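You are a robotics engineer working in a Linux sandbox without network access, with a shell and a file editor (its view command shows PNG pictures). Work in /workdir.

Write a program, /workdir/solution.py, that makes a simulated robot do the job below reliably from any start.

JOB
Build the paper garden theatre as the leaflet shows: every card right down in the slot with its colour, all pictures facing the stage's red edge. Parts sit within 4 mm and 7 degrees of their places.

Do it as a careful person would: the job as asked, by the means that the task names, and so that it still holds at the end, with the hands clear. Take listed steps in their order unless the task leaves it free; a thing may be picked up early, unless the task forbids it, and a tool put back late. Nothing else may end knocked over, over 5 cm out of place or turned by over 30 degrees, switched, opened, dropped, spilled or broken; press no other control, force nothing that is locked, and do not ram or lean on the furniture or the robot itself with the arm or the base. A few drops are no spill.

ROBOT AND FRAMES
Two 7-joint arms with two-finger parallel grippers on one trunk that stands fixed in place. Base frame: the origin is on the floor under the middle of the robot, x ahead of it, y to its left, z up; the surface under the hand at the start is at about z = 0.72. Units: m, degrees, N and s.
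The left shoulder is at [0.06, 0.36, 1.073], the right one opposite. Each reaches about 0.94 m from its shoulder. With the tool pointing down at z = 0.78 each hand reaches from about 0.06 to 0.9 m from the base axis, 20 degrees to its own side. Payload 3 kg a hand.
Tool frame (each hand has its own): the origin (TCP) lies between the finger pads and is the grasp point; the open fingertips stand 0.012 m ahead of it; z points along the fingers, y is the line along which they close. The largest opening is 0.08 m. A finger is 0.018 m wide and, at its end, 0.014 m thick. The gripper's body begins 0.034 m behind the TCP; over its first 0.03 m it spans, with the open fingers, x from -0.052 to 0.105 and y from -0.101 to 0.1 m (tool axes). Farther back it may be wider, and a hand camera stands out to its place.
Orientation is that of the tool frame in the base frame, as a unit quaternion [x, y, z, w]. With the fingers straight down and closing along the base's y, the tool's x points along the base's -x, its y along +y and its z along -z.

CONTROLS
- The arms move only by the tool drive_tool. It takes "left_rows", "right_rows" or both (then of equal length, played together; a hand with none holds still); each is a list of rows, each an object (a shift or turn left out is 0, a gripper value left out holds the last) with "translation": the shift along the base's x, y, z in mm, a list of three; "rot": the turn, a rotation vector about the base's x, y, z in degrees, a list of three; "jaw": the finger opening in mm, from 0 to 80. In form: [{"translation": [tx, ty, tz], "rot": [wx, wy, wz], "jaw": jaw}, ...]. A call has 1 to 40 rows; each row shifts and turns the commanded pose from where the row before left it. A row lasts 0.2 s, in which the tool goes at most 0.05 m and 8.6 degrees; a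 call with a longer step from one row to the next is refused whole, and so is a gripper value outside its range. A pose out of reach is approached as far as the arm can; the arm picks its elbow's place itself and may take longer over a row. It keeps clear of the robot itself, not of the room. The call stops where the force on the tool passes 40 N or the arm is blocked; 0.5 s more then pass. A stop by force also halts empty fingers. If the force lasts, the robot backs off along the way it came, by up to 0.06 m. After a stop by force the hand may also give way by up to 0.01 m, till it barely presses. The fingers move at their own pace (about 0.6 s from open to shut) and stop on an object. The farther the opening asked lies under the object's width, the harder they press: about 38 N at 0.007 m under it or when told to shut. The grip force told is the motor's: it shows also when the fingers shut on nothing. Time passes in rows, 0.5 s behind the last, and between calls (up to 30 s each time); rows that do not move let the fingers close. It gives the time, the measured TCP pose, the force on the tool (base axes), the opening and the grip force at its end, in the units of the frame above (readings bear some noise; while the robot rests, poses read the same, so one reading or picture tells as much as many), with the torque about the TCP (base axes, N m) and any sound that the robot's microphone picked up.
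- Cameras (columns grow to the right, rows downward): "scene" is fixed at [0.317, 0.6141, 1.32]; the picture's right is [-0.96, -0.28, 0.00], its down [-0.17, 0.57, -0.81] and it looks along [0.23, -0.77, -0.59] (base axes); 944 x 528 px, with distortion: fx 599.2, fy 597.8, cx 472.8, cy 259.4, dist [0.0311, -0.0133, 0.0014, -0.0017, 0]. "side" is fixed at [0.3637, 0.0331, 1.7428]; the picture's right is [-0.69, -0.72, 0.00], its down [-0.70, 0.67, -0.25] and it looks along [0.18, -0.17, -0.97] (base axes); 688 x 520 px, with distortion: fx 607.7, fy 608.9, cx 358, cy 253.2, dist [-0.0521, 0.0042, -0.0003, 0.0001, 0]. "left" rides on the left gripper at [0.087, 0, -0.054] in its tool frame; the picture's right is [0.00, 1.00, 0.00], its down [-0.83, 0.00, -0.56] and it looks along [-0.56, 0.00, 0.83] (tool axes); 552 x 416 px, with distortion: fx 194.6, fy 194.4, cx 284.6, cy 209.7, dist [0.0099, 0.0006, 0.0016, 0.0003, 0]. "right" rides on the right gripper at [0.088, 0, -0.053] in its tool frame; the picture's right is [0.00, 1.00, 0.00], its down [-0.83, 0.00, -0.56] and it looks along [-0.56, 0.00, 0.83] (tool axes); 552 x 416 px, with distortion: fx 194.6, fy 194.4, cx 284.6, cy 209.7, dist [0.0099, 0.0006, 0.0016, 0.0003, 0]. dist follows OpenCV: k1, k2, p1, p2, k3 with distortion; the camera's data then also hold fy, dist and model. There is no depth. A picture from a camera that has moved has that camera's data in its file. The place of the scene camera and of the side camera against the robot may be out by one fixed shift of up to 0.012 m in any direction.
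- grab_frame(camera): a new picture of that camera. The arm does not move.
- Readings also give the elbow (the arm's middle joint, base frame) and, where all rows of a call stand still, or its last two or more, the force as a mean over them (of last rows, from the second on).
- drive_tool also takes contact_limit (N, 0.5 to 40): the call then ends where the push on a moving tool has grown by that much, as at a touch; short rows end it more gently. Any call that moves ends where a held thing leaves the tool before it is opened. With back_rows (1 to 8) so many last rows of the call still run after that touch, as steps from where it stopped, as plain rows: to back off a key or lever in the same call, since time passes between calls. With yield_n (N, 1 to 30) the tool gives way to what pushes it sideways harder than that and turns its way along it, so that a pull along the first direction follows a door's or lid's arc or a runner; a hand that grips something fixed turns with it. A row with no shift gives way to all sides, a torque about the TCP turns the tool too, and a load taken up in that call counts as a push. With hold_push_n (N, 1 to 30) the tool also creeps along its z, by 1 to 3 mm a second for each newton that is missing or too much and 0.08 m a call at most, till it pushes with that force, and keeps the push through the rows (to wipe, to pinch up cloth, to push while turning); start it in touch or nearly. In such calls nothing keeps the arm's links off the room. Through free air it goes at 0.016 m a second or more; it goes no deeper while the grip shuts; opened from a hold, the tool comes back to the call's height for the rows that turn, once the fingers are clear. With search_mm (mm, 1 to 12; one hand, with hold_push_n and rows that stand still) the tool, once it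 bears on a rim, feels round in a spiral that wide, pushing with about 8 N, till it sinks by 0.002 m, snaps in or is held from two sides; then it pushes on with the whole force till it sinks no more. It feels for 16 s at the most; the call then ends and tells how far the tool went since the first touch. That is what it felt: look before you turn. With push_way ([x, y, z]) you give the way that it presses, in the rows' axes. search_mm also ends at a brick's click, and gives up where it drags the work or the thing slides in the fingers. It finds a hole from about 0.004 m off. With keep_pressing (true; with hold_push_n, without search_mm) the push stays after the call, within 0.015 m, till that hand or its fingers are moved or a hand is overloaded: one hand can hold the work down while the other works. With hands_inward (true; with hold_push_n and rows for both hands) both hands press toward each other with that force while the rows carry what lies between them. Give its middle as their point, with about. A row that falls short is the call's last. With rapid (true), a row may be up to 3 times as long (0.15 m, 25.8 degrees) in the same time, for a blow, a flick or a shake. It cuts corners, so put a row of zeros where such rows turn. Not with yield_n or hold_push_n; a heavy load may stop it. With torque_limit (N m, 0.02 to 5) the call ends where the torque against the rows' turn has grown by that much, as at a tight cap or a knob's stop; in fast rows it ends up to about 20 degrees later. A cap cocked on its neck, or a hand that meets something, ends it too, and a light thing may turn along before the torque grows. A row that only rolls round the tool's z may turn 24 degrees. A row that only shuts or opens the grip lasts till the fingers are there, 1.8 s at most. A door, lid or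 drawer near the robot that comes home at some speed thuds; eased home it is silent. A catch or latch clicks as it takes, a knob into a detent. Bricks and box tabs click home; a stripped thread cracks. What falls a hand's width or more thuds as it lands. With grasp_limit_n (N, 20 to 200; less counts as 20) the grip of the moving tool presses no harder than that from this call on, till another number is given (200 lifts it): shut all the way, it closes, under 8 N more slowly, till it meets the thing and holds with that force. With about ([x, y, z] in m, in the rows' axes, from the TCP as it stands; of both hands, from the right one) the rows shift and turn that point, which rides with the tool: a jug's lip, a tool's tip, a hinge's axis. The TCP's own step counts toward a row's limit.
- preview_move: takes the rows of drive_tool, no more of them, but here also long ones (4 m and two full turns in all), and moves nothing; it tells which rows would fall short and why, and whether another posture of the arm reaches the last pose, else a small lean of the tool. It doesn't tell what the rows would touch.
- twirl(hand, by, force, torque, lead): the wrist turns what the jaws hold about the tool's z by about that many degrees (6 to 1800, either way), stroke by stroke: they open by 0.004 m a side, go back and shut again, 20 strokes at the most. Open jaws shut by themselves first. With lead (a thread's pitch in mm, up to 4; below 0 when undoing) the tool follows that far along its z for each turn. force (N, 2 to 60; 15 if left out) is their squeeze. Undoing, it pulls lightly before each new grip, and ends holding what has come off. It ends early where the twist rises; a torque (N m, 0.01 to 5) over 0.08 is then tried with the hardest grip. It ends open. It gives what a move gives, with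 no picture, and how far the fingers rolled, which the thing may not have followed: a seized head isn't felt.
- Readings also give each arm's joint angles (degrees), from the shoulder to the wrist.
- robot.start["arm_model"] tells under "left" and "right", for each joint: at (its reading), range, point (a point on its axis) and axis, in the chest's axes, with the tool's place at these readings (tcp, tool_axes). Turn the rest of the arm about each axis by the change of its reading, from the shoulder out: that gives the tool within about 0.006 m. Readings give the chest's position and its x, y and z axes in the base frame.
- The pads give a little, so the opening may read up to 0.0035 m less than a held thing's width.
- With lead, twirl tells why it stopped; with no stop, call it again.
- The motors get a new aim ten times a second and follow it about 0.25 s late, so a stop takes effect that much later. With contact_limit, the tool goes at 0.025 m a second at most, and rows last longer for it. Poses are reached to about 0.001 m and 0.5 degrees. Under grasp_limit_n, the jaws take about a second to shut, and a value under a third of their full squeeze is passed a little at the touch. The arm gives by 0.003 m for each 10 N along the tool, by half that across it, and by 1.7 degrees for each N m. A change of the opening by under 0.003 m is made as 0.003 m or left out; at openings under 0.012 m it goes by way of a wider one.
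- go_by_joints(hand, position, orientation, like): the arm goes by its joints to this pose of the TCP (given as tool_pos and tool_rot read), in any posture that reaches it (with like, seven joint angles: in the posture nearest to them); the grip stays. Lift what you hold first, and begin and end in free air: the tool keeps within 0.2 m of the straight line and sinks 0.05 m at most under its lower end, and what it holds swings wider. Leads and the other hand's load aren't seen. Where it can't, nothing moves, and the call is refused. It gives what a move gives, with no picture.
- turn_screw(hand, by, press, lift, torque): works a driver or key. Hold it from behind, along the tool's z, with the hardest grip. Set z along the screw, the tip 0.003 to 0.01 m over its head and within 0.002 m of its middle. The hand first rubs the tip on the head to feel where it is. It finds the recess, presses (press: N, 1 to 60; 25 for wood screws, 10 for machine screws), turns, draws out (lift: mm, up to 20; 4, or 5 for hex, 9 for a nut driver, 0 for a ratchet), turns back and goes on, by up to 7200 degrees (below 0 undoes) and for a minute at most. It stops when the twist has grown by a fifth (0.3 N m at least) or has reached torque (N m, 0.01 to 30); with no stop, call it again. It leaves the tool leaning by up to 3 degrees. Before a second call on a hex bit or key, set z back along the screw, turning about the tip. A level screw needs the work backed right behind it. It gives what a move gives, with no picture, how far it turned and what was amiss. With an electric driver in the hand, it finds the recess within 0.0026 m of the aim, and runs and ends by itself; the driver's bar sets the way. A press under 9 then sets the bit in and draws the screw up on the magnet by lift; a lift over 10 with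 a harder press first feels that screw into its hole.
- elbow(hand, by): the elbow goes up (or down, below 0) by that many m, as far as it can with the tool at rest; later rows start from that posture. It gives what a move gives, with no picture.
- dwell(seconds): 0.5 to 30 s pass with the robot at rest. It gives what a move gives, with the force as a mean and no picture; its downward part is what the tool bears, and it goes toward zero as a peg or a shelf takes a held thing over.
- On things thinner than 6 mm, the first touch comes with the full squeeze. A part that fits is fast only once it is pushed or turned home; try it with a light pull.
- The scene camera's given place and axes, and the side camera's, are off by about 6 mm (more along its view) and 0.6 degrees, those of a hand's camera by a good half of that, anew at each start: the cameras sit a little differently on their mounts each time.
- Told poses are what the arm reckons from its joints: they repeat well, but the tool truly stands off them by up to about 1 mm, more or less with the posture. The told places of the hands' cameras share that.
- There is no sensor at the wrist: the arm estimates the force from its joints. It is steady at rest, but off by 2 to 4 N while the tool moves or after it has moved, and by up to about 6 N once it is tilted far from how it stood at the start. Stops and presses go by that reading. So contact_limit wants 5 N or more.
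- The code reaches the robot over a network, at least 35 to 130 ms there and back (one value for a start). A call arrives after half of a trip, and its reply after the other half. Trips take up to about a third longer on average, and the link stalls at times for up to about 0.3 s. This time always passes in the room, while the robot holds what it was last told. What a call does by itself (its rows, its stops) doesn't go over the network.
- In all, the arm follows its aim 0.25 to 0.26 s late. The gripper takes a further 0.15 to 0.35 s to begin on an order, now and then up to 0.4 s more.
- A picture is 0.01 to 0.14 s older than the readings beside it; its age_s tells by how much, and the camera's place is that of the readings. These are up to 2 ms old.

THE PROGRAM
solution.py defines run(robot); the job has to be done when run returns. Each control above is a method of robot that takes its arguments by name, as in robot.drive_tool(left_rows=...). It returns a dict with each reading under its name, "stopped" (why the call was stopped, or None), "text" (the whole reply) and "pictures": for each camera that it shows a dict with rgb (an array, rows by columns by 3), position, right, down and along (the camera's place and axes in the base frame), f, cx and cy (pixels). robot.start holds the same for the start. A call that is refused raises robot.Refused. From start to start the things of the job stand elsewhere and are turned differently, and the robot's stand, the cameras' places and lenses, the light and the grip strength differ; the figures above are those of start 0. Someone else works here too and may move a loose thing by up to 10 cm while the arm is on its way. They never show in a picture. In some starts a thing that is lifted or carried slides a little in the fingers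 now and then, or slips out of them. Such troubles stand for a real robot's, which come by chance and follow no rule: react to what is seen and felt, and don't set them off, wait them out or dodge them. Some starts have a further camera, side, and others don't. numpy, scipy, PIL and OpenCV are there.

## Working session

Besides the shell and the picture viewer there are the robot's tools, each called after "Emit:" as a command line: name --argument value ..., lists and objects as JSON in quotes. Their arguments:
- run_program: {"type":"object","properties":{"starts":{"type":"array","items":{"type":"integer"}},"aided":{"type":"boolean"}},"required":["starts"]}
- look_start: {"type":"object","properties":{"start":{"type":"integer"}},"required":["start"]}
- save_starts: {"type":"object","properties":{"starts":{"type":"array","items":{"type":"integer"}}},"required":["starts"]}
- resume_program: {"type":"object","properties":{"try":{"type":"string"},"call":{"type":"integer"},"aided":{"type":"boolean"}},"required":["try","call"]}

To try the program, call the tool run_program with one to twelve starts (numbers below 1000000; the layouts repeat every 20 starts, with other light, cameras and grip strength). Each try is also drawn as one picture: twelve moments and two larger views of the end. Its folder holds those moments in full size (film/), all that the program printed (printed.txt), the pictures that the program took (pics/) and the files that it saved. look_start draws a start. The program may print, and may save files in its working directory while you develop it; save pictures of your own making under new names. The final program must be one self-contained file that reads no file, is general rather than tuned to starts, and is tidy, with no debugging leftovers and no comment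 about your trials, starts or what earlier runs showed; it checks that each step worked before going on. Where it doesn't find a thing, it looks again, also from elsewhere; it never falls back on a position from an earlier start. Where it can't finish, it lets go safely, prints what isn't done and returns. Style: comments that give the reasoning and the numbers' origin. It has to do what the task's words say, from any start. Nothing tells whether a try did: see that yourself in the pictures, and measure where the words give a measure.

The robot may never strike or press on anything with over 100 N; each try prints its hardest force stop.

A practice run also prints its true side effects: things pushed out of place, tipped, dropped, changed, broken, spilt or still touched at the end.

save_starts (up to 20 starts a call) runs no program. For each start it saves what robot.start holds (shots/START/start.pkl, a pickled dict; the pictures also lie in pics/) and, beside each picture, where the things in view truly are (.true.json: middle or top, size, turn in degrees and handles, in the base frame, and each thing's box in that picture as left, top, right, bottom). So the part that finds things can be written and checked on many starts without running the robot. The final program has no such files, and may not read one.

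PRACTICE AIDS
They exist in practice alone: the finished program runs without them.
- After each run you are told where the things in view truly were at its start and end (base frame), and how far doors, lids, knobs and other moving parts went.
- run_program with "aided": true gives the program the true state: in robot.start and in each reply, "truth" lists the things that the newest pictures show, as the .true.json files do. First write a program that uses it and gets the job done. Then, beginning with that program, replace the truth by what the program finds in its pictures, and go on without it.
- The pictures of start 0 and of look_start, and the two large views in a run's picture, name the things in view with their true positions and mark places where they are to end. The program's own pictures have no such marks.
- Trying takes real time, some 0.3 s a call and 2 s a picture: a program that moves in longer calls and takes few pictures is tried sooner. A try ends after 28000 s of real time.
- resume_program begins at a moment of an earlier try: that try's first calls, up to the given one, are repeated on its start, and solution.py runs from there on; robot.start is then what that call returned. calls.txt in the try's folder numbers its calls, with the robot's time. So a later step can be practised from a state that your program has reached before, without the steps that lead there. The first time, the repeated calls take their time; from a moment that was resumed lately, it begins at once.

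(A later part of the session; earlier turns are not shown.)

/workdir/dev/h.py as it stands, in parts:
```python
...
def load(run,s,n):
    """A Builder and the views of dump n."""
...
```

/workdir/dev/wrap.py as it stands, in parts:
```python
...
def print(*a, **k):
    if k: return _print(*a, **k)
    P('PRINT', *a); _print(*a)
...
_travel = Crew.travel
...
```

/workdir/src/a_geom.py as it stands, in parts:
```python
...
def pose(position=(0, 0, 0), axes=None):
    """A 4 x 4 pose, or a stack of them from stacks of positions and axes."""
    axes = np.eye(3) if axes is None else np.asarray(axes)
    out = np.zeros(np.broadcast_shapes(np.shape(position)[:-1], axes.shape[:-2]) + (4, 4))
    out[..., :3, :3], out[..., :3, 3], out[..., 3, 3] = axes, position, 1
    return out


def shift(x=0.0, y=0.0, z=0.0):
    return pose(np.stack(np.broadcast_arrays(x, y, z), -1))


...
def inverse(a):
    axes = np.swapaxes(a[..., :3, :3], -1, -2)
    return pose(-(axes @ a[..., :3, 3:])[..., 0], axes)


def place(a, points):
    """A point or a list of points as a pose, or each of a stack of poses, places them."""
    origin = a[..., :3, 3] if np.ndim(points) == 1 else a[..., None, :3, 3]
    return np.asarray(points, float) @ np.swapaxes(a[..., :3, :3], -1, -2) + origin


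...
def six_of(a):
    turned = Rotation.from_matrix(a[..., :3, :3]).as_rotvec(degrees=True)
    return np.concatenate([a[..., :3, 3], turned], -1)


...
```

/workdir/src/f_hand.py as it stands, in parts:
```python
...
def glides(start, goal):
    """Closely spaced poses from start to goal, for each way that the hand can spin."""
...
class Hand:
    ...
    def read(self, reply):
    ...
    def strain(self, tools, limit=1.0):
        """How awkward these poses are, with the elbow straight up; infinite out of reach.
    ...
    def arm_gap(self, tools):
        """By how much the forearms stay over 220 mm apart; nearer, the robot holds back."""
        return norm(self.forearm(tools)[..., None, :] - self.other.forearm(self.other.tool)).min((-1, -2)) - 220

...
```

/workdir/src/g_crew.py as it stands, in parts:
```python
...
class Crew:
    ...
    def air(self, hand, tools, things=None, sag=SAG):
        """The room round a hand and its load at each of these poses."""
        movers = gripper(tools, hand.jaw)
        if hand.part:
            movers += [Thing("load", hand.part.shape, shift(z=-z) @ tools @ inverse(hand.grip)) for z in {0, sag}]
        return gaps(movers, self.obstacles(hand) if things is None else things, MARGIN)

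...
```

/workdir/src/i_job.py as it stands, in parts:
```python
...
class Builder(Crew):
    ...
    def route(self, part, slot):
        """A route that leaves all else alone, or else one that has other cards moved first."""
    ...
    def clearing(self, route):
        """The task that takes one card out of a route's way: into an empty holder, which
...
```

```bash
cd /workdir; cat > dev/t20.py <<'EOF'
exec(open('dev/h.py').read())
cases=pickle.load(open('dev/cases.pkl','rb'))
def desc(r): return '>'.join(f"{h.hand.name[0]}({h.grip[0,3]:.0f},{h.grip[1,3]:.0f},w{h.width:.0f})"+(f't{h.tip:.0f}' if h.tip else '') for h in r.holds)+(f'T{r.tip:.0f}' if r.tip else '')+str([b.name for b in r.blockers])
for k,((run,s,n),w) in enumerate(cases.items()):
    if k%2!=int(sys.argv[1]): continue
    B,views,part,D=load(run,s,n); part.pose=w; t=time.time(); B.tasks=[(part,part.seat)]
    own=inverse(B.room.stage.pose)@w
    try:
        r=B.route(part,part.seat); o=desc(r)+' z'+str((w@r.holds[0].grip)[:3,2])
        if r.blockers:
            p,sl=B.clearing(r); o+=f' clear {p.name} to {sl.pose[:3,3]}'
    except Trouble as e: o='NONE '+str(e)[:30]
    print(run,s,n,part.name,place(own,part.shape.middle).round(),'n',own[:3,2],o,f't{time.time()-t:.0f}',flush=True)
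EOF
(export OMP_NUM_THREADS=1 OPENBLAS_NUM_THREADS=1; python3 dev/t20.py 0 > /tmp/o0 2>&1 & python3 dev/t20.py 1 > /tmp/o1 2>&1; wait); cat /tmp/o0 /tmp/o1
```

```text
17 1 35 watering can [ -68. -345.    4.] n [-1.   -0.   -0.01] r(0,34,w3)[] z[ 0.01  0.   -1.  ] t0
17 14 14 bird [ -68. -208.    9.] n [-1.   -0.   -0.01] r(0,43,w3)[] z[ 0.01 -0.   -1.  ] t0
17 2 37 watering can [ -71. -240.    0.] n [-1.    0.   -0.01] r(9,40,w3)[] z[ 0.   -0.56 -0.83] t2
17 3 40 toadstool [ -70. -138.    6.] n [-1.    0.01 -0.01] r(0,40,w3)[] z[ 0.01 -0.01 -1.  ] t0
17 3 88 left comb [-27. 332.  -8.] n [0.01 0.49 0.87] l(-28,13,w31)>r(45,16,w3)[] z[-0.01 -0.26 -0.97] t8
17 8 19 butterfly [ -59. -243.   14.] n [-1.  0.  0.] r(0,49,w3)[] z[-0.  0. -1.] t1
17 9 29 tulip [ -90. -178.  -16.] n [ 0.   -0.04  1.  ] r(1,26,w28)>l(-3,58,w3)T3[] z[-0.    0.05 -1.  ] t7
18 100 43 rose [-46. -84.  10.] n [-1.   -0.01  0.  ] r(-3,13,w3)>l(0,52,w3)[] z[-0.    0.22 -0.98] t9
18 118 13 bird [ -70. -228.    1.] n [-1.    0.03  0.01] r(-11,34,w3)>l(0,4,w3)>r(0,43,w3)['butterfly'] z[-0.01  0.05 -1.  ] clear butterfly to [ 15. -26. -13.] t7
17 1 52 gate [ -24. -114.   -0.] n [-1.   -0.   -0.01] r(-12,31,w3)>l(0,4,w3)>r(0,37,w3)[] z[ 0.01  0.   -1.  ] t13
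17 2 11 bird [  -2. -122.    1.] n [-1.    0.01 -0.05] r(0,52,w3)['tree', 'gate'] z[ 0.05  0.35 -0.94] clear gate to [-45.   0. -13.] t8
17 3 31 daisy [ -66. -107.   12.] n [-1.    0.01  0.02] r(-6,52,w3)[] z[-0.02  0.18 -0.98] t0
17 3 56 gate [  -7. -159.    6.] n [-1.    0.   -0.01] r(7,37,w3)[] z[ 0.01  0.01 -1.  ] t0
17 8 11 bird [ -47. -170.   10.] n [-1. -0.  0.] r(3,43,w3)[] z[-0.  0. -1.] t0
17 8 32 tulip [ -78. -179.  -15.] n [-0.   -0.02 -1.  ] r(0,2,w16)>l(0,52,w3)['rose'] z[-0.   -0.01 -1.  ] clear rose to [   5. -140.  -17.] t18
17 9 82 pink arch [-14. 183.   5.] n [ 0.03 -0.14 -0.99] l(0,10,w20)>r(0,109,w3)[] z[ 0.03 -0.14 -0.99] t5
18 103 53 backdrop [-105.   -9.   18.] n [-0.6  -0.04  0.8 ] NONE there is no way to get the bac t5
```

Emit:
run_program --starts '[118,101,103,100,107,109]' --aided true

```text
start 118: the program ran to its end; ended at 1055 s after 627 calls; force stops 0; side effects: none; picture: runs/019_start118/film.png
truly, at the start (base frame, m): card rose middle [0.615, -0.21, 0.756], turned -90.0 degrees; card tulip middle [0.615, -0.278, 0.757], turned -90.0 degrees; card daisy middle [0.615, -0.346, 0.757], turned -90.0 degrees; card lupin middle [0.615, -0.414, 0.758], turned -90.0 degrees; card toadstool middle [0.69, -0.21, 0.75], turned -90.0 degrees; card bird middle [0.69, -0.278, 0.753], turned -90.0 degrees; card butterfly middle [0.69, -0.346, 0.756], turned -90.0 degrees; card watering can middle [0.69, -0.414, 0.747], turned -90.0 degrees; card clipped tree middle [0.765, -0.21, 0.758], turned -90.0 degrees; card gate middle [0.765, -0.278, 0.749], turned -90.0 degrees; card backdrop middle [0.842, 0.13, 0.782], turned -90.0 degrees; card arch middle [0.668, 0.13, 0.782], turned -90.0 degrees; card arch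 middle [0.784, 0.13, 0.782], turned -90.0 degrees; card arch middle [0.61, 0.13, 0.782], turned -90.0 degrees; card arch middle [0.726, 0.13, 0.782], turned -90.0 degrees; card comb middle [0.73, 0.245, 0.742], turned 0.0 degrees
truly, at the end (base frame, m): card rose middle [0.714, -0.11, 0.76], turned -90.0 degrees; card tulip middle [0.744, -0.106, 0.761], turned -90.0 degrees; card daisy middle [0.744, -0.034, 0.761], turned -90.0 degrees; card lupin middle [0.774, -0.043, 0.762], turned -90.0 degrees; card toadstool middle [0.681, -0.025, 0.754], turned -90.0 degrees; card bird middle [0.804, -0.087, 0.757], turned -90.0 degrees; card butterfly middle [0.774, -0.096, 0.76], turned -90.0 degrees; card watering can middle [0.681, -0.12, 0.751], turned -90.0 degrees; card clipped tree middle [0.804, -0.053, 0.762], turned -90.0 degrees; card gate middle [0.714, -0.07, 0.753], turned -90.0 degrees; card backdrop middle [0.817, -0.069, 0.787], turned -90.0 degrees; card arch middle [0.791, -0.07, 0.787], turned -90.0 degrees; card arch middle [0.784, 0.131, 0.782], turned -90.0 degrees; card arch middle [0.61, 0.13, 0.782], turned -90.0 degrees; card arch middle [0.726, 0.13, 0.782], turned -90.0 degrees; card comb middle [0.73, 0.245, 0.742], turned 0.0 degrees
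the left hand has no free way; looking again
the left hand has no free way; looking again
the left hand has no free way; looking again
the left hand has no free way; looking again
Not done: yellow arch, purple arch, pink arch, right comb, left comb, sign

start 101: the program ran to its end; ended at 1326 s after 821 calls; force stops 0; side effects: none; picture: runs/019_start101/film.png
truly, at the start (base frame, m): card rose middle [0.615, -0.16, 0.756], turned -90.0 degrees; card tulip middle [0.615, -0.228, 0.757], turned -90.0 degrees; card daisy middle [0.615, -0.296, 0.757], turned -90.0 degrees; card lupin middle [0.615, -0.364, 0.758], turned -90.0 degrees; card toadstool middle [0.69, -0.16, 0.75], turned -90.0 degrees; card bird middle [0.69, -0.228, 0.753], turned -90.0 degrees; card butterfly middle [0.69, -0.296, 0.756], turned -90.0 degrees; card watering can middle [0.69, -0.364, 0.747], turned -90.0 degrees; card clipped tree middle [0.765, -0.16, 0.758], turned -90.0 degrees; card gate middle [0.765, -0.228, 0.749], turned -90.0 degrees; card backdrop middle [0.842, 0.18, 0.782], turned -90.0 degrees; card arch middle [0.668, 0.18, 0.782], turned -90.0 degrees; card arch middle [0.784, 0.18, 0.782], turned -90.0 degrees; card arch middle [0.61, 0.18, 0.782], turned -90.0 degrees; card arch middle [0.726, 0.18, 0.782], turned -90.0 degrees; card comb middle [0.73, 0.295, 0.742], turned 0.0 degrees
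truly, at the end (base frame, m): card rose middle [0.714, -0.061, 0.76], turned -90.0 degrees; card tulip middle [0.744, -0.056, 0.761], turned -90.0 degrees; card daisy middle [0.744, 0.016, 0.761], turned -90.0 degrees; card lupin middle [0.774, 0.007, 0.762], turned -90.0 degrees; card toadstool middle [0.681, 0.024, 0.754], turned -90.0 degrees; card bird middle [0.804, -0.036, 0.757], turned -90.0 degrees; card butterfly middle [0.774, -0.046, 0.76], turned -90.0 degrees; card watering can middle [0.681, -0.071, 0.751], turned -90.0 degrees; card clipped tree middle [0.804, -0.003, 0.762], turned -90.0 degrees; card gate middle [0.714, -0.02, 0.753], turned -90.0 degrees; card backdrop middle [0.819, -0.02, 0.786], turned -90.0 degrees; card arch middle [0.789, -0.02, 0.786], turned -90.0 degrees; card arch middle [0.759, -0.02, 0.786], turned -90.0 degrees; card arch middle [0.729, -0.02, 0.786], turned -90.0 degrees; card arch middle [0.699, -0.021, 0.786], turned -90.0 degrees; card comb middle [0.759, -0.076, 0.839], turned 0.0 degrees
the sign is 1.8 mm and 180.0 degrees off; looking again
The theatre is built.

start 103: the program ran to its end; ended at 1308 s after 803 calls; force stops 0; side effects: none; picture: runs/019_start103/film.png
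truly, at the start (base frame, m): card rose middle [0.615, -0.31, 0.756], turned -90.0 degrees; card tulip middle [0.615, -0.378, 0.757], turned -90.0 degrees; card daisy middle [0.615, -0.446, 0.757], turned -90.0 degrees; card lupin middle [0.615, -0.514, 0.758], turned -90.0 degrees; card toadstool middle [0.69, -0.31, 0.75], turned -90.0 degrees; card bird middle [0.69, -0.378, 0.753], turned -90.0 degrees; card butterfly middle [0.69, -0.446, 0.756], turned -90.0 degrees; card watering can middle [0.69, -0.514, 0.747], turned -90.0 degrees; card clipped tree middle [0.765, -0.31, 0.758], turned -90.0 degrees; card gate middle [0.765, -0.378, 0.749], turned -90.0 degrees; card backdrop middle [0.842, 0.03, 0.782], turned -90.0 degrees; card arch middle [0.668, 0.03, 0.782], turned -90.0 degrees; card arch middle [0.784, 0.03, 0.782], turned -90.0 degrees; card arch middle [0.61, 0.03, 0.782], turned -90.0 degrees; card arch middle [0.726, 0.03, 0.782], turned -90.0 degrees; card comb middle [0.73, 0.145, 0.742], turned 0.0 degrees
truly, at the end (base frame, m): card rose middle [0.714, -0.212, 0.76], turned -90.0 degrees; card tulip middle [0.744, -0.207, 0.761], turned -90.0 degrees; card daisy middle [0.744, -0.135, 0.761], turned -90.0 degrees; card lupin middle [0.774, -0.144, 0.762], turned -90.0 degrees; card toadstool middle [0.681, -0.125, 0.754], turned -90.0 degrees; card bird middle [0.804, -0.187, 0.757], turned -90.0 degrees; card butterfly middle [0.774, -0.197, 0.76], turned -90.0 degrees; card watering can middle [0.681, -0.221, 0.751], turned -90.0 degrees; card clipped tree middle [0.804, -0.155, 0.762], turned -90.0 degrees; card gate middle [0.714, -0.17, 0.753], turned -90.0 degrees; card backdrop middle [0.819, -0.17, 0.786], turned -90.0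 degrees; card arch middle [0.789, -0.17, 0.786], turned -90.0 degrees; card arch middle [0.759, -0.17, 0.786], turned -90.0 degrees; card arch middle [0.729, -0.171, 0.786], turned -90.0 degrees; card arch middle [0.699, -0.171, 0.786], turned -90.0 degrees; card comb middle [0.759, -0.226, 0.839], turned 1.0 degrees
the right hand has no free way; looking again
The theatre is built.

start 100: the program ran to its end; ended at 2250 s after 1233 calls; force stops 0; side effects: none; picture: runs/019_start100/film.png
truly, at the start (base frame, m): card rose middle [0.465, -0.26, 0.756], turned -90.0 degrees; card tulip middle [0.465, -0.328, 0.757], turned -90.0 degrees; card daisy middle [0.465, -0.396, 0.757], turned -90.0 degrees; card lupin middle [0.465, -0.464, 0.758], turned -90.0 degrees; card toadstool middle [0.54, -0.26, 0.75], turned -90.0 degrees; card bird middle [0.54, -0.328, 0.753], turned -90.0 degrees; card butterfly middle [0.54, -0.396, 0.756], turned -90.0 degrees; card watering can middle [0.54, -0.464, 0.747], turned -90.0 degrees; card clipped tree middle [0.615, -0.26, 0.758], turned -90.0 degrees; card gate middle [0.615, -0.328, 0.749], turned -90.0 degrees; card backdrop middle [0.692, 0.08, 0.782], turned -90.0 degrees; card arch middle [0.518, 0.08, 0.782], turned -90.0 degrees; card arch middle [0.634, 0.08, 0.782], turned -90.0 degrees; card arch middle [0.46, 0.08, 0.782], turned -90.0 degrees; card arch middle [0.576, 0.08, 0.782], turned -90.0 degrees; card comb middle [0.58, 0.195, 0.742], turned 0.0 degrees
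truly, at the end (base frame, m): card rose middle [0.566, -0.161, 0.76], turned -90.0 degrees; card tulip middle [0.596, -0.156, 0.761], turned -90.0 degrees; card daisy middle [0.596, -0.084, 0.761], turned -90.0 degrees; card lupin middle [0.625, -0.093, 0.762], turned -90.0 degrees; card toadstool middle [0.532, -0.075, 0.754], turned -90.0 degrees; card bird middle [0.655, -0.137, 0.757], turned -90.0 degrees; card butterfly middle [0.625, -0.147, 0.76], turned -90.0 degrees; card watering can middle [0.532, -0.171, 0.751], turned -90.0 degrees; card clipped tree middle [0.655, -0.104, 0.762], turned -90.0 degrees; card gate middle [0.566, -0.121, 0.753], turned -90.0 degrees; card backdrop middle [0.671, -0.12, 0.786], turned -90.0 degrees; card arch middle [0.641, -0.12, 0.786], turned -90.0 degrees; card arch middle [0.611, -0.12, 0.786], turned -90.0 degrees; card arch middle [0.581, -0.12, 0.786], turned -90.0 degrees; card arch middle [0.551, -0.12, 0.786], turned -90.0 degrees; card comb middle [0.61, -0.176, 0.839], turned 0.0 degrees
the daisy slipped out of the right hand; looking again
the daisy slipped out of the right hand; looking again
the daisy is not to be found; looking again
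The theatre is built.

start 107: the program ran to its end; ended at 469 s after 251 calls; force stops 0; side effects: pt lupin is still touched; picture: runs/019_start107/film.png
truly, at the start (base frame, m): card rose middle [0.415, -0.26, 0.756], turned -90.0 degrees; card tulip middle [0.415, -0.328, 0.757], turned -90.0 degrees; card daisy middle [0.415, -0.396, 0.757], turned -90.0 degrees; card lupin middle [0.415, -0.464, 0.758], turned -90.0 degrees; card toadstool middle [0.49, -0.26, 0.75], turned -90.0 degrees; card bird middle [0.49, -0.328, 0.753], turned -90.0 degrees; card butterfly middle [0.49, -0.396, 0.756], turned -90.0 degrees; card watering can middle [0.49, -0.464, 0.747], turned -90.0 degrees; card clipped tree middle [0.565, -0.26, 0.758], turned -90.0 degrees; card gate middle [0.565, -0.328, 0.749], turned -90.0 degrees; card backdrop middle [0.642, 0.08, 0.782], turned -90.0 degrees; card arch middle [0.468, 0.08, 0.782], turned -90.0 degrees; card arch middle [0.584, 0.08, 0.782], turned -90.0 degrees; card arch middle [0.41, 0.08, 0.782], turned -90.0 degrees; card arch middle [0.526, 0.08, 0.782], turned -90.0 degrees; card comb middle [0.53, 0.195, 0.742], turned 0.0 degrees
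truly, at the end (base frame, m): card rose middle [0.415, -0.26, 0.756], turned -90.0 degrees; card tulip middle [0.415, -0.328, 0.757], turned -90.0 degrees; card daisy middle [0.415, -0.396, 0.757], turned -90.0 degrees; card lupin middle [0.412, -0.463, 0.846], turned -90.0 degrees; card toadstool middle [0.49, -0.26, 0.75], turned -90.0 degrees; card bird middle [0.605, -0.138, 0.757], turned -90.0 degrees; card butterfly middle [0.575, -0.147, 0.76], turned -90.0 degrees; card watering can middle [0.49, -0.464, 0.747], turned -90.0 degrees; card clipped tree middle [0.605, -0.105, 0.762], turned -90.0 degrees; card gate middle [0.565, -0.328, 0.749], turned -90.0 degrees; card backdrop middle [0.642, 0.08, 0.782], turned -90.0 degrees; card arch middle [0.468, 0.08, 0.782], turned -90.0 degrees; card arch middle [0.584, 0.08, 0.782], turned -90.0 degrees; card arch middle [0.41, 0.08, 0.782], turned -90.0 degrees; card arch middle [0.526, 0.08, 0.782], turned -90.0 degrees; card comb middle [0.53, 0.195, 0.742], turned 0.0 degrees
the right hand doesn't get there; looking again
the right hand doesn't get there; looking again
the right hand has no free way; looking again
the right hand has no free way; looking again
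the right hand has no free way
Not done: lupin, tulip, daisy, watering can, toadstool, rose, gate, backdrop, green arch, yellow arch, purple arch, pink arch, right comb, left comb, sign

start 109: the program ran to its end; ended at 1142 s after 704 calls; force stops 0; side effects: none; picture: runs/019_start109/film.png
truly, at the start (base frame, m): card rose middle [0.515, -0.36, 0.756], turned -90.0 degrees; card tulip middle [0.515, -0.428, 0.757], turned -90.0 degrees; card daisy middle [0.515, -0.496, 0.757], turned -90.0 degrees; card lupin middle [0.515, -0.564, 0.758], turned -90.0 degrees; card toadstool middle [0.59, -0.36, 0.75], turned -90.0 degrees; card bird middle [0.59, -0.428, 0.753], turned -90.0 degrees; card butterfly middle [0.59, -0.496, 0.756], turned -90.0 degrees; card watering can middle [0.59, -0.564, 0.747], turned -90.0 degrees; card clipped tree middle [0.665, -0.36, 0.758], turned -90.0 degrees; card gate middle [0.665, -0.428, 0.749], turned -90.0 degrees; card backdrop middle [0.742, -0.02, 0.782], turned -90.0 degrees; card arch middle [0.568, -0.02, 0.782], turned -90.0 degrees; card arch middle [0.684, -0.02, 0.782], turned -90.0 degrees; card arch middle [0.51, -0.02, 0.782], turned -90.0 degrees; card arch middle [0.626, -0.02, 0.782], turned -90.0 degrees; card comb middle [0.63, 0.095, 0.742], turned 0.0 degrees
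truly, at the end (base frame, m): card rose middle [0.616, -0.262, 0.76], turned -90.0 degrees; card tulip middle [0.646, -0.257, 0.761], turned -90.0 degrees; card daisy middle [0.646, -0.185, 0.761], turned -90.0 degrees; card lupin middle [0.676, -0.194, 0.762], turned -90.0 degrees; card toadstool middle [0.583, -0.176, 0.754], turned -90.0 degrees; card bird middle [0.706, -0.237, 0.757], turned -90.0 degrees; card butterfly middle [0.676, -0.247, 0.76], turned -90.0 degrees; card watering can middle [0.582, -0.271, 0.751], turned -90.0 degrees; card clipped tree middle [0.706, -0.205, 0.762], turned -90.0 degrees; card gate middle [0.616, -0.221, 0.753], turned -90.0 degrees; card backdrop middle [0.721, -0.221, 0.786], turned -90.0 degrees; card arch middle [0.691, -0.221, 0.786], turned -90.0 degrees; card arch middle [0.661, -0.221, 0.786], turned -90.0 degrees; card arch middle [0.631, -0.221, 0.786], turned -90.0 degrees; card arch middle [0.601, -0.221, 0.786], turned -90.0 degrees; card comb middle [0.661, -0.277, 0.839], turned 0.0 degrees
The theatre is built.
```

```bash
cd /workdir; python3 dev/dig.py 19; for s in 118 107 103; do echo == $s; grep -n "TRAVEL" runs/019_start$s/log.txt | cut -c1-420; done
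```

```text
== 9_start100
  HOME daisy None : Rr3 took @300STOP:slip @300<slip> t87 m40N:119 m41N:122 m42N:3 Rr3>l3>r3 Rr3>l3>r3 took t35 took t65 took @401STOP:slip @401<slip> m53N:124 m54N:126 m55N:132 m56N:124 m58N:46 m59N:56 m60N:46 m61N:46 m64N:137 m65N:147 m66N:118 m67N:126 m69N:186 m70N:123 m71N:18 m72N:6 m74N:244 m75N:220 m76N:233 m77N:254 m80N:188 m81N:188 m82N:188 m83N:188 m85N:268 m86N:269 m87N:257 m88N:185 m90N:392 m92N:345 m93N:342 m94N:402 m97N:447
  HOME left comb None : Rl3 m166:416 Rl3 m168:416 took s1 m170:112
  END 603 MB 619 cpu @1233<The theatre is built.>
== 9_start101
  HOME backdrop None : Rl3 Rl3>r3>l3 took t75 took t93 took s0
  HOME right comb None : Rl3 took s9 s8 s4 s1
  HOME left comb None : Rl3 m96:416 Rl3 m98:416 took s2 m100:111
  HOME sign None : Rr3 Rr3 took s1 @803<sign is 1.8 mm and 180.0 degrees off> Rr3
  END 575 MB 224 cpu @821<The theatre is built.>
== 9_start103
  HOME backdrop None : Rl3>r3 @517<right hand has no free way> Rl3>r3 Rl3>r3 m67:3 took took s0 t3
  HOME left comb None : Rl3 m101:417 m102:417 took s1 m104:111
  END 676 MB 240 cpu @803<The theatre is built.>
== 9_start107
  END 501 MB 124 cpu Rr3 took @227<right hand doesn't get there> @235<right hand doesn't get there> @240<right hand has no free way> @246<right hand has no free way> @251<right hand has no free way> @251<Not done: lupin, 
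== 9_start109
  HOME left comb None : Rr3 m95:417 Rr3 m97:417 took s3 m99:111
  END 578 MB 213 cpu @704<The theatre is built.>
== 9_start118
  END 576 MB 205 cpu Rl3 took @547<left hand has no free way> Rl3 @569<left hand has no free way> Rl3 @588<left hand has no free way> Rl3 @608<left hand has no free way> s1 @627<Not done: yellow arch, purple arch, pink ar
== 118
130:[547 900s 1336r]   TRAVEL the left hand has no free way [783.6 176.1 860.7 126.9 127.2  -0.4] [759.5 -23.7 879.5 127.1 127.1  -0.5] [783.6 176.1 860.7 126.9 127.2  -0.4] [-7.5, 54.6, 31.6, 73.6, -29.3, 59.5, -62.0] [ 1.5 -0.8  1. ] clock: 900.4 left_tool_pos: [0.7836, 0.1761, 0.8607] left_tool_rot: [0.706, 0.708, -0.002, 0.003] left_wrist_force: [1.5, -0.8, 1.0] left_mean force: [1.3, -0.72, 0.76] left_wrist_torq
137:[569 942s 1423r]   TRAVEL the left hand has no free way [635.3   0.2 924.3   0.5 179.9   0.4] [759.9 -23.9 879.3 127.3 127.2  -0.2] [635.3   0.2 924.3   0.5 179.9   0.4] [10.4, 34.3, 25.5, 95.4, -17.7, 54.3, 42.2] [0.2 0.2 1.1] clock: 941.8 left_tool_pos: [0.6353, 0.0002, 0.9243] left_tool_rot: [0.003, 1.0, 0.002, 0.001] left_wrist_force: [0.2, 0.2, 1.1] left_wrist_torque: [-0.24, -0.08, -0.24] left_grip_width: 0
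144:[588 979s 1500r]   TRAVEL the left hand has no free way [635.2   0.2 924.3   0.5 179.9   0.4] [759.7 -23.9 879.2 127.2 127.2  -0.3] [635.2   0.2 924.3   0.5 179.9   0.4] [10.5, 34.3, 25.5, 95.5, -17.6, 54.3, 42.1] [2.5 1.4 0.4] clock: 978.7 left_tool_pos: [0.6352, 0.0002, 0.9243] left_tool_rot: [0.003, 1.0, 0.002, 0.001] left_wrist_force: [2.5, 1.4, 0.4] left_wrist_torque: [-0.23, 0.18, -0.3] left_grip_width: 0.0
152:[608 1016s 1575r]   TRAVEL the left hand has no free way [635.6  -0.1 924.3   0.5 179.9   0.4] [759.8 -24.2 878.3 127.3 127.1  -0.3] [635.6  -0.1 924.3   0.5 179.9   0.4] [10.6, 34.3, 25.3, 95.3, -17.6, 54.3, 42.1] [ 2.7 -0.3  1.2] clock: 1015.5 left_tool_pos: [0.6356, -0.0001, 0.9243] left_tool_rot: [0.003, 1.0, 0.002, 0.001] left_wrist_force: [2.7, -0.3, 1.2] left_wrist_torque: [-0.15, 0.27, -0.24] left_grip_wi
== 107
47:[227 412s 575r]   TRAVEL the right hand doesn't get there [ 414.6 -463.6  809.9 -127.1  127.3    0.2] [ 574.8  -94.6  827.8 -126.9  127.5    0.3] [ 412.9 -463.3  862.2 -126.9  127.1   -0.7] [5.6, 19.6, -26.4, 129.7, -164.1, -33.1, 57.4] [-3.6 -0.2  0.6] clock: 412.1 left_tool_pos: [0.4206, 0.4501, 1.07] left_tool_rot: [-0.001, 1.0, 0.0, -0.001] left_wrist_force: [-1.5, -0.9, -1.1] left_wrist_torque: [0.32, -0.33, 
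50:[235 428s 594r]   TRAVEL the right hand doesn't get there [ 412.7 -463.2  862.1 -126.7  126.9   -1.1] [ 435.  -119.9  923.6    0.1  180.    -1.5] [ 411.6 -463.   872.9 -126.5  126.9   -2.7] [8.1, 17.2, -28.7, 131.0, -164.8, -32.8, 58.1] [-1.  -0.1 -1.1] clock: 428.0 left_tool_pos: [0.4205, 0.4496, 1.071] left_tool_rot: [0.002, 1.0, 0.0, 0.002] left_wrist_force: [-0.8, -0.2, -0.9] left_wrist_torque: [0.21, -0.2, 0.
53:[240 441s 612r]   TRAVEL the right hand has no free way [ 410.6 -462.5  872.7 -126.5  126.9   -2.7] [ 435.  -119.9  923.8   -0.3 -179.3    2.8] [ 410.6 -462.5  872.7 -126.5  126.9   -2.7] [8.2, 17.2, -28.8, 131.2, -164.8, -32.7, 58.1] [-2.5 -0.1  1.3] clock: 440.8 left_tool_pos: [0.4206, 0.4491, 1.0695] left_tool_rot: [-0.001, 1.0, 0.002, 0.002] left_wrist_force: [-0.3, 0.6, -0.2] left_mean force: [-0.63, 0.94, -0
57:[246 456s 630r]   TRAVEL the right hand has no free way [ 410.7 -462.7  872.6 -126.6  127.    -2.7] [ 435.  -120.   923.6   -0.3 -179.3    2.7] [ 410.7 -462.7  872.6 -126.6  127.    -2.7] [8.3, 17.2, -28.8, 131.2, -164.8, -32.7, 58.1] [-2.   0.1  1.6] clock: 455.6 left_tool_pos: [0.4198, 0.4494, 1.0699] left_tool_rot: [0.002, 1.0, -0.002, -0.001] left_wrist_force: [-0.3, -1.3, -0.1] left_wrist_torque: [0.43, -0.05
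60:[251 469s 648r]   TRAVEL the right hand has no free way [ 410.7 -462.4  872.7 -126.5  126.9   -2.7] [ 414.7 -463.9  821.7 -126.8  127.5    0.3] [ 410.7 -462.4  872.7 -126.5  126.9   -2.7] [8.3, 17.2, -28.9, 131.2, -164.8, -32.7, 58.0] [-1.4 -0.3  1.7] clock: 469.0 left_tool_pos: [0.4198, 0.4503, 1.07] left_tool_rot: [-0.001, 1.0, 0.0, 0.001] left_wrist_force: [0.1, 0.4, -1.8] left_mean force: [-0.31, 0.28, -1.15] 
== 103
112:[517 820s 1212r]   TRAVEL the right hand has no free way [ 810.9 -117.8  807.3  127.8 -126.3   -0.2] [ 420. -450. 1070.    0.  180.    0.] [ 810.9 -117.8  807.3  127.8 -126.3   -0.2] [12.9, 67.8, 9.9, 49.9, -10.3, 63.3, -69.1] [ 1.9  0.7 -0.3] taken
```

```bash
cd /workdir; sed -n 28,47p runs/019_start107/log.txt | cut -c1-260; echo; sed -n 205,228p runs/019_start107/calls.txt | cut -c1-200
```

```text
[162 311s 456r]   register 17 True [559.87, -119.83, 744.03, 0.01, -0.02, -0.09] [0.1, 0.2, -0.2, 0.0, -0.0, 0.0] e0.81
[167 319s 474r]   sink 0.9 [ 0.  -0.5] [-2.5, -1.0, -0.8] err [-0.1  0.6  0.6] true yaw -90.0 tilt 0 z [0.731, 0.795]
[174 328s 481r]   measure 18 tree [ 1.1 -0.5  0.4  0.  -0.   0. ] e0.61 c0.52 v0.89 [0.82, 0.79] err [-0.5  0.   0.1] true yaw -90.0 tilt 0 z [0.73, 0.793]
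[174 328s 481r] HOME tree None
[174 328s 482r] route butterfly right(0,52) z[ 0. -1.  0.] w3 t0 T0 19 blockers [] 0cpu
[178 334s 487r]   measure 20 butterfly [ 0.1 -0.6  0.6  0.  -0.4  0. ] e0.57 c0.34 v0.94 [0.84, 0.5] err [-0.5  0.5  0.7] true yaw -90.0 tilt 0 z [0.726, 0.787]
[180 336s 490r]   measure 21 butterfly [-0.  -0.   0.1 -0.   0.   0. ] e0.57 c0.34 v0.94 [0.84, 0.51, 0.17] err [-0.6  0.5  0.7] true yaw -90.0 tilt 0 z [0.726, 0.787]
[187 351s 504r]   lift [-2.5  0.4 -0.5] [-2.  -1.7  0.4]
[187 351s 504r]   took butterfly jaw 3.1 [ 0.6  0.  -0.4  0.   0.4  0. ] [-0.4, 14.7, -3.8, 149.7, 2.4, 15.5, -96.2] err [ 0.2  0.9 -0.2] true yaw -90.0 tilt 0 z [0.751, 0.812]
[190 355s 515r]   register 22 True [559.72, -121.15, 744.13, 0.01, -0.01, -0.27] [-0.1, -1.3, 0.1, 0.0, 0.0, -0.2] e0.77
[195 363s 536r]   sink 0.7 [0.  0.6] [-2.2, 0.0, 0.5] err [-0.5  0.4  0.5] true yaw -90.0 tilt 0 z [0.732, 0.793]
[202 374s 544r]   elbow right [ 320.1 -441.  1253.1] [ 306.  -329.9 1284.9] [4.0, 34.9, 8.6, 139.3, -51.0, -32.7, 2.1]
[203 374s 545r]   measure 23 butterfly [-0.3 -1.2  0.3  0.  -0.   0. ] e0.61 c0.61 v0.92 [0.81, 0.92] err [-0.7  0.   0.6] true yaw -90.0 tilt 0 z [0.73, 0.791]
[203 374s 545r] HOME butterfly None
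[203 374s 546r] route lupin right(0,58) z[ 0. -1.  0.] w3 t0 T0 24 blockers [] 1cpu
[213 389s 555r]   measure 25 lupin [-1.1 -0.9 -1.   0.  -0.9 -0. ] e0.51 c0.50 v0.90 [0.63, 0.79] err [-0.3  0.2  0.8] true yaw -90.0 tilt 0 z [0.726, 0.789]
[217 394s 560r]   measure 26 lupin [-0.  0. -0.  0. -0. -0.] e0.52 c0.50 v0.90 [0.64, 0.79, 0.17] err [-0.3  0.2  0.8] true yaw -90.0 tilt 0 z [0.726, 0.789]
[224 409s 571r]   lift [-3.4 -0.1  0. ] [-2.1  0.5 -0.6]
[224 409s 571r]   took lupin jaw 2.2 [ 0.4  0.   0.4  0.  -0.2  0. ] [6.6, 28.0, -30.0, 129.7, -150.5, -28.9, 43.4] err [-0.4  0.5  1. ] true yaw -90.0 tilt 0 z [0.751, 0.815]
[227 412s 575r]   TRAVEL the right hand doesn't get there [ 414.6 -463.6  809.9 -127.1  127.3    0.2] [ 574.8  -94.6  827.8 -126.9  127.5    0.3] [ 412.9 -463.3  862.2 -126.9  127.1   -0.7] [5.6, 19.6, -26.4, 129.7, -164.1, -33.1, 57.4] [-3.6 -0.2  0.6] clock:

205 378.9 s drive_tool
206 380.9 s drive_tool
207 382.2 s drive_tool
208 382.3 s grab_frame
209 383.4 s drive_tool
210 385.7 s drive_tool
211 387.9 s drive_tool
212 389.2 s drive_tool
213 389.3 s grab_frame
214 391.0 s drive_tool
215 392.6 s drive_tool
216 394.3 s drive_tool
217 394.4 s grab_frame
218 396.2 s drive_tool
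219 401.4 s drive_tool
220 402.8 s drive_tool
221 404.1 s drive_tool
222 405.1 s drive_tool
223 407.8 s drive_tool
224 409.0 s drive_tool
225 410.4 s drive_tool
226 411.3 s drive_tool
227 412.1 s drive_tool
228 416.4 s drive_tool
```

```bash
cd /workdir; sed -n 108,138p runs/019_start118/log.txt | cut -c1-250; cat dev/kin.py
```

```text
[473 768s 1194r]   lift [ 1.8 -0.2  1.9] [3.  1.2 1.2]
[473 768s 1194r]   took backdrop jaw 3.2 [ 0.1  0.  -0.7  0.  -0.2 -0. ] [-13.8, 70.8, 41.0, 54.3, -9.8, 59.8, 96.7] err [-0.6 -0.2 -0.7] true yaw -90.0 tilt 0 z [0.751, 0.864]
[477 773s 1208r]   register 64 True [759.02, -69.63, 743.28, 0.01, 0.06, -0.0] [-0.4, 0.2, -0.5, 0.0, 0.0, 0.1] e0.70
[482 781s 1230r]   sink 0.6 [0.3 0.6] [1.5, 0.4, 3.9] err [-0.7 -0.1 -0.7] true yaw -90.0 tilt 3 z [0.731, 0.844]
[492 796s 1244r]   measure 65 backdrop [-0.4 -0.5 -0.8  2.6  0.  -0. ] e0.68 c0.43 v0.78 [0.84, 0.66] err [ 0.3 -0.3 -0.7] true yaw -90.0 tilt 2 z [0.73, 0.843]
[492 796s 1244r] HOME backdrop None
[492 796s 1246r] route green arch right(31,109) z[ 0. -1.  0.] w3 t-0 T0 66 blockers [] 2cpu
[495 805s 1250r]   elbow left [  11.   213.1 1360. ] [ -11.1  265.9 1378.1] [-37.8, -34.1, 22.1, 149.5, 13.6, 63.1, -25.5]
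[502 818s 1259r]   measure 67 green arch [-1.3  0.2  0.1  0.   0.   0. ] e0.72 c0.42 v0.87 [0.77, 0.93] err [-0.1  0.6  1.3] true yaw -90.0 tilt 0 z [0.726, 0.839]
[505 824s 1262r]   measure 68 green arch [ 0.  -0.1  0.1 -0.   0.   0. ] e0.72 c0.42 v0.87 [0.77, 0.94, 0.15] err [-0.1  0.6  1.2] true yaw -90.0 tilt 0 z [0.726, 0.839]
[512 838s 1273r]   lift [-0.9 -1.3 -0.9] [-1.8 -1.9 -1.4]
[512 838s 1273r]   took green arch jaw 2.4 [0.2 0.  1.  0.  0.3 0. ] [12.2, 62.4, 41.8, 65.2, -40.5, 66.5, -36.3] err [0.3 0.5 0.2] true yaw -90.0 tilt 0 z [0.751, 0.864]
[516 844s 1283r]   register 69 True [759.39, -69.77, 744.21, 0.01, 0.06, 0.02] [0.4, -0.1, 0.9, -0.0, 0.0, 0.0] e0.64
[521 852s 1293r]   sink 0.8 [ 0.1 -0.2] [-1.0, -1.0, -0.5] err [0.5 0.4 0.9] true yaw -90.0 tilt 1 z [0.731, 0.845]
[525 860s 1300r]   elbow right [ 342. -442. 1215.] [ 308.9 -319.2 1279.9] [1.7, 36.9, 23.8, 104.7, 50.4, 15.6, -88.8]
[529 864s 1304r]   measure 70 green arch [-0.6 -0.1 -3.2 -0.   0.  -0. ] e0.62 c0.52 v0.80 [0.82, 0.78] err [1.7 0.7 0.7] true yaw -90.0 tilt 2 z [0.73, 0.843]
[529 864s 1304r] HOME green arch None
[529 864s 1306r] route yellow arch left(-46,109) z[ 0. -1.  0.] w3 t-0 T0 71 blockers [] 2cpu
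[537 882s 1317r]   measure 72 yellow arch [-1.2 -0.9  1.2 -0.  -0.2 -0. ] e0.75 c0.57 v0.88 [0.74, 1.04] err [-1.2  0.2  0.5] true yaw -90.0 tilt 0 z [0.726, 0.839]
[540 886s 1320r]   measure 73 yellow arch [ 0.1  0.1 -0.2  0.  -0.   0. ] e0.76 c0.55 v0.88 [0.75, 1.03, 0.2] err [-1.   0.1  0.6] true yaw -90.0 tilt 0 z [0.726, 0.839]
[547 900s 1335r]   lift [3.6 1.3 3.2] [ 1.5 -0.8  1. ]
[547 900s 1335r]   took yellow arch jaw 2.8 [ 0.3  0.  -0.3  0.  -0.4  0. ] [-7.5, 54.6, 31.6, 73.6, -29.3, 59.5, -62.0] err [-0.2 -0.1  0. ] true yaw -90.0 tilt 0 z [0.752, 0.865]
[547 900s 1336r]   TRAVEL the left hand has no free way [783.6 176.1 860.7 126.9 127.2  -0.4] [759.5 -23.7 879.5 127.1 127.1  -0.5] [783.6 176.1 860.7 126.9 127.2  -0.4] [-7.5, 54.6, 31.6, 73.6, -29.3, 59.5, -62.0] [ 1.5 -0.8  1. ] clock: 900.4 left_
[547 900s 1336r] PRINT the left hand has no free way; looking again
[552 909s 1357r]   register 75 True [759.74, -69.69, 744.27, 0.01, 0.06, -0.04] [0.3, 0.1, 0.1, -0.0, -0.0, -0.1] e0.70
[561 930s 1397r]   elbow right [ 253.  -474.9 1309.9] [ 237.9 -385.1 1346. ] [155.4, -20.7, -141.2, 120.6, 47.8, 23.5, -91.7]
[567 936s 1412r]   measure 76 yellow arch [ 0.6  0.1  1.  -1.   0.4  0.7] e0.56 c0.42 v0.95 [0.72, 0.5] err [0.2 0.4 0.8] true yaw 0.0 tilt 0 z [0.814, 0.928]
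[569 942s 1422r]   elbow right [  13.9 -211.  1360.1] [ -10.  -267.8 1378. ] [142.3, 33.7, -158.2, 149.2, 13.5, 63.4, -25.3]
[569 942s 1422r] route yellow arch left(-46,109) z[ 0. -1.  0.] w3 t0 T0 77 blockers [] 0cpu
[569 942s 1423r]   TRAVEL the left hand has no free way [635.3   0.2 924.3   0.5 179.9   0.4] [759.9 -23.9 879.3 127.3 127.2  -0.2] [635.3   0.2 924.3   0.5 179.9   0.4] [10.4, 34.3, 25.5, 95.4, -17.7, 54.3, 42.2] [0.2 0.2 1.1] clock: 941.8 left_tool
[569 942s 1423r] PRINT the left hand has no free way; looking again
import sys; sys.path.insert(0,'/workdir/dev')
from lib import *
from base import ori
from scipy.spatial.transform import Rotation as Rot
np.set_printoptions(precision=3,suppress=True,linewidth=200)
d=load(0)
for h in ('left','right'):
    m=d['arm_model'][h]; P=np.array(m['point']); A=np.array(m['axis']); T=np.array(m['tcp']); X=np.array(m['tool_axes'])
    print(h,np.linalg.norm(P[3]-P[1]),np.linalg.norm(P[4]-P[3]),X@(P[5]-T),X@(P[6]-T))
def stretch(h,p,R):
    S=np.array([0.06,0.36 if h=='left' else -0.36,1.073]); z=R.apply([0,0,1]); F=np.array(p)-0.207*z-S
    a=F@z; r=np.linalg.norm(F-a*z); return np.hypot(a,r-0.088)
if __name__=='__main__':
    print(stretch('right',[0.9306,-0.1804,0.9798],ori(-13.9,30)),stretch('right',[0.8995,-0.3109,0.9798],ori(-13.9,30)),stretch('right',[0.9298,-0.1773,0.979],ori(-13.9,30)),stretch('left',[0.846,0.308,0.78],ori(0,0)))
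    lay=sorted({(0,0),(.15,.1),(.1,-.1),(.15,-.05),(.05,.05),(.05,0),(.05,-.05),(-.05,0),(.05,-.1),(0,.1),(0,-.1),(.15,.05),(.15,-.1),(.15,0),(.1,.1)})
    for dx,dy in lay:
        o=f'{dx:5} {dy:5} '
        for h,sg in (('left',1),('right',-1)):
            for off,lean in ((0,0),(0.04,0),(0.04,20),(0.045,35)):
                R=ori(-90*sg,lean)
                o+=f" {stretch(h,[0.692+dx,0.08+dy+sg*off,0.83],R):.3f}/{stretch(h,[0.672+dx,-0.12+dy+sg*off,0.83],R):.3f}"
            o+=' |'
        print(o)
    print('combs')
    for dx,dy in lay:
        o=f'{dx:5} {dy:5} '
        for h,sg in (('left',1),('right',-1)):
            for off,lean in ((0,0),(0.0,20),(0.015,35)):
                R=ori(0,lean)
                o+=f" {stretch(h,[0.58+dx-off,0.24+dy,0.75],R):.3f}/{stretch(h,[0.612+dx-off,-0.12+dy-sg*0.057,0.855],R):.3f}"
            o+=' |'
        print(o,f"sign {stretch('right',[0.685+dx,-0.43+dy,0.75],ori(90,0)):.3f} tree {stretch('right',[0.615+dx,-0.26+dy,0.78],ori(90,0)):.3f} {stretch('right',[0.657+dx,-0.104+dy,0.78],ori(90,0)):.3f} {stretch('right',[0.657+dx,-0.104+dy,0.78],ori(90,15)):.3f} {stretch('right',[0.657+dx,-0.104+dy,0.78],ori(90,25)):.3f}")
```

```bash
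cd /workdir; cat > /tmp/t.py <<'EOF'
exec(open('dev/h.py').read())
st=pickle.load(open('shots/0/start.pkl','rb')); print(st['arm_model']['right']['range'], st['arm_model']['left']['range'])
for n in (23,25):
    B,views,part,D=load(19,107,n); h=B.hands[0]
    for v in views: print(n,six_of(v.tool),v.tool[:3,2],h.strain(v.tool))
import glob
f=sorted(glob.glob('runs/019_start118/m*_travel.pkl'))[0]; n=int(f.split('/m')[1][:3]); B,views,part,D=load(19,118,n)
for h,t,j in zip(B.hands,D['tools'],D['jaws']): h.tool,h.jaw=t,j
h=B.hands[1]; h.part=next(p for p in B.room.parts if p.name==D['held']); h.grip=D['grip']
g=D['goal']; print([six_of(t) for t in D['tools']])
for path in glides(h.tool,g): print(len(path),h.strain(path,1.12).round(1)[::4],h.arm_gap(path).min(),B.air(h,path).round(0)[::3])
for dz in range(0,100,10): print(dz,h.strain(shift(z=dz)@g,1.12),B.air(h,(shift(z=dz)@g)[None]),h.strain(shift(z=g[2,3]+dz-h.tool[2,3])@h.tool,1.12))
EOF
python3 /tmp/t.py
```

```text
[[-164.0, 164.0], [-99.0, 99.0], [-164.0, 164.0], [6.0, 174.0], [-164.0, 164.0], [-33.0, 179.0], [-209.0, 119.0]] [[-164.0, 164.0], [-99.0, 99.0], [-164.0, 164.0], [6.0, 174.0], [-164.0, 164.0], [-33.0, 179.0], [-209.0, 119.0]]
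23 [ 520.    -80.5   817.    126.6  -127.31    0.18] [-0.   -0.01 -1.  ] 0.01181349730079456
23 [518.3  -99.4  812.9  -71.5  123.52  26.01] [ 0.33  0.56 -0.76] 1.2250444516247174
25 [ 455.7  -388.2   791.2   155.61  -90.02    0.36] [ 0.   -0.01 -1.  ] 0.15054785863219705
25 [ 432.6  -442.8   810.8    46.61 -173.86    0.36] [ 0. -0. -1.] 0.4835707771003029
[array([ 419.5 , -449.4 , 1070.3 ,    0.36, -179.88,    0.18]), array([783.6 , 176.1 , 860.7 , 126.86, 127.22,  -0.36])]
35 [0.  0.  0.  0.  0.  0.1 0.2 0.4 0.7] 333.99111966034036 [ 3.  4.  6.  7.  2. -1.  0.  3.  5.  7.  9. 11.]
121 [0.  0.  0.  0.  0.  0.  0.  0.  0.  0.  0.  0.  0.1 0.3 0.6 1.2 inf inf inf 1.1 0.7 0.4 0.3 0.3 0.4 0.4 0.5 0.6 0.7 0.7 0.9] 333.99111966034036 [ 3.  3.  4.  4.  4.  5.  5.  6.  6.  7.  7.  7.  8.  8.  8.  9.  9. 10. 10. 10. 11. 12.  4. -1. -1. -1.  1. -1.  6. 12. 12.  9. -1. -1.  6. -1. -1. -1.  2. -1. 12.]
0 0.8507139423366326 [11.96] 0.01033064848590142
10 0.8616166282533464 [11.95] 0.01033064848590142
20 0.8786796894593526 [11.94] 0.01033064848590142
30 0.9020734904838124 [11.93] 0.01033064848590142
40 0.9320283021778449 [11.93] 0.01033064848590142
50 0.9688336219043253 [12.] 0.01033064848590142
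60 1.0128373234505381 [12.] 0.01033064848590142
70 1.064444641936534 [12.] 0.01033064848590142
80 1.1241169990981752 [12.] 0.01033064848590142
90 1.1923706713058377 [12.] 0.01033064848590142
```

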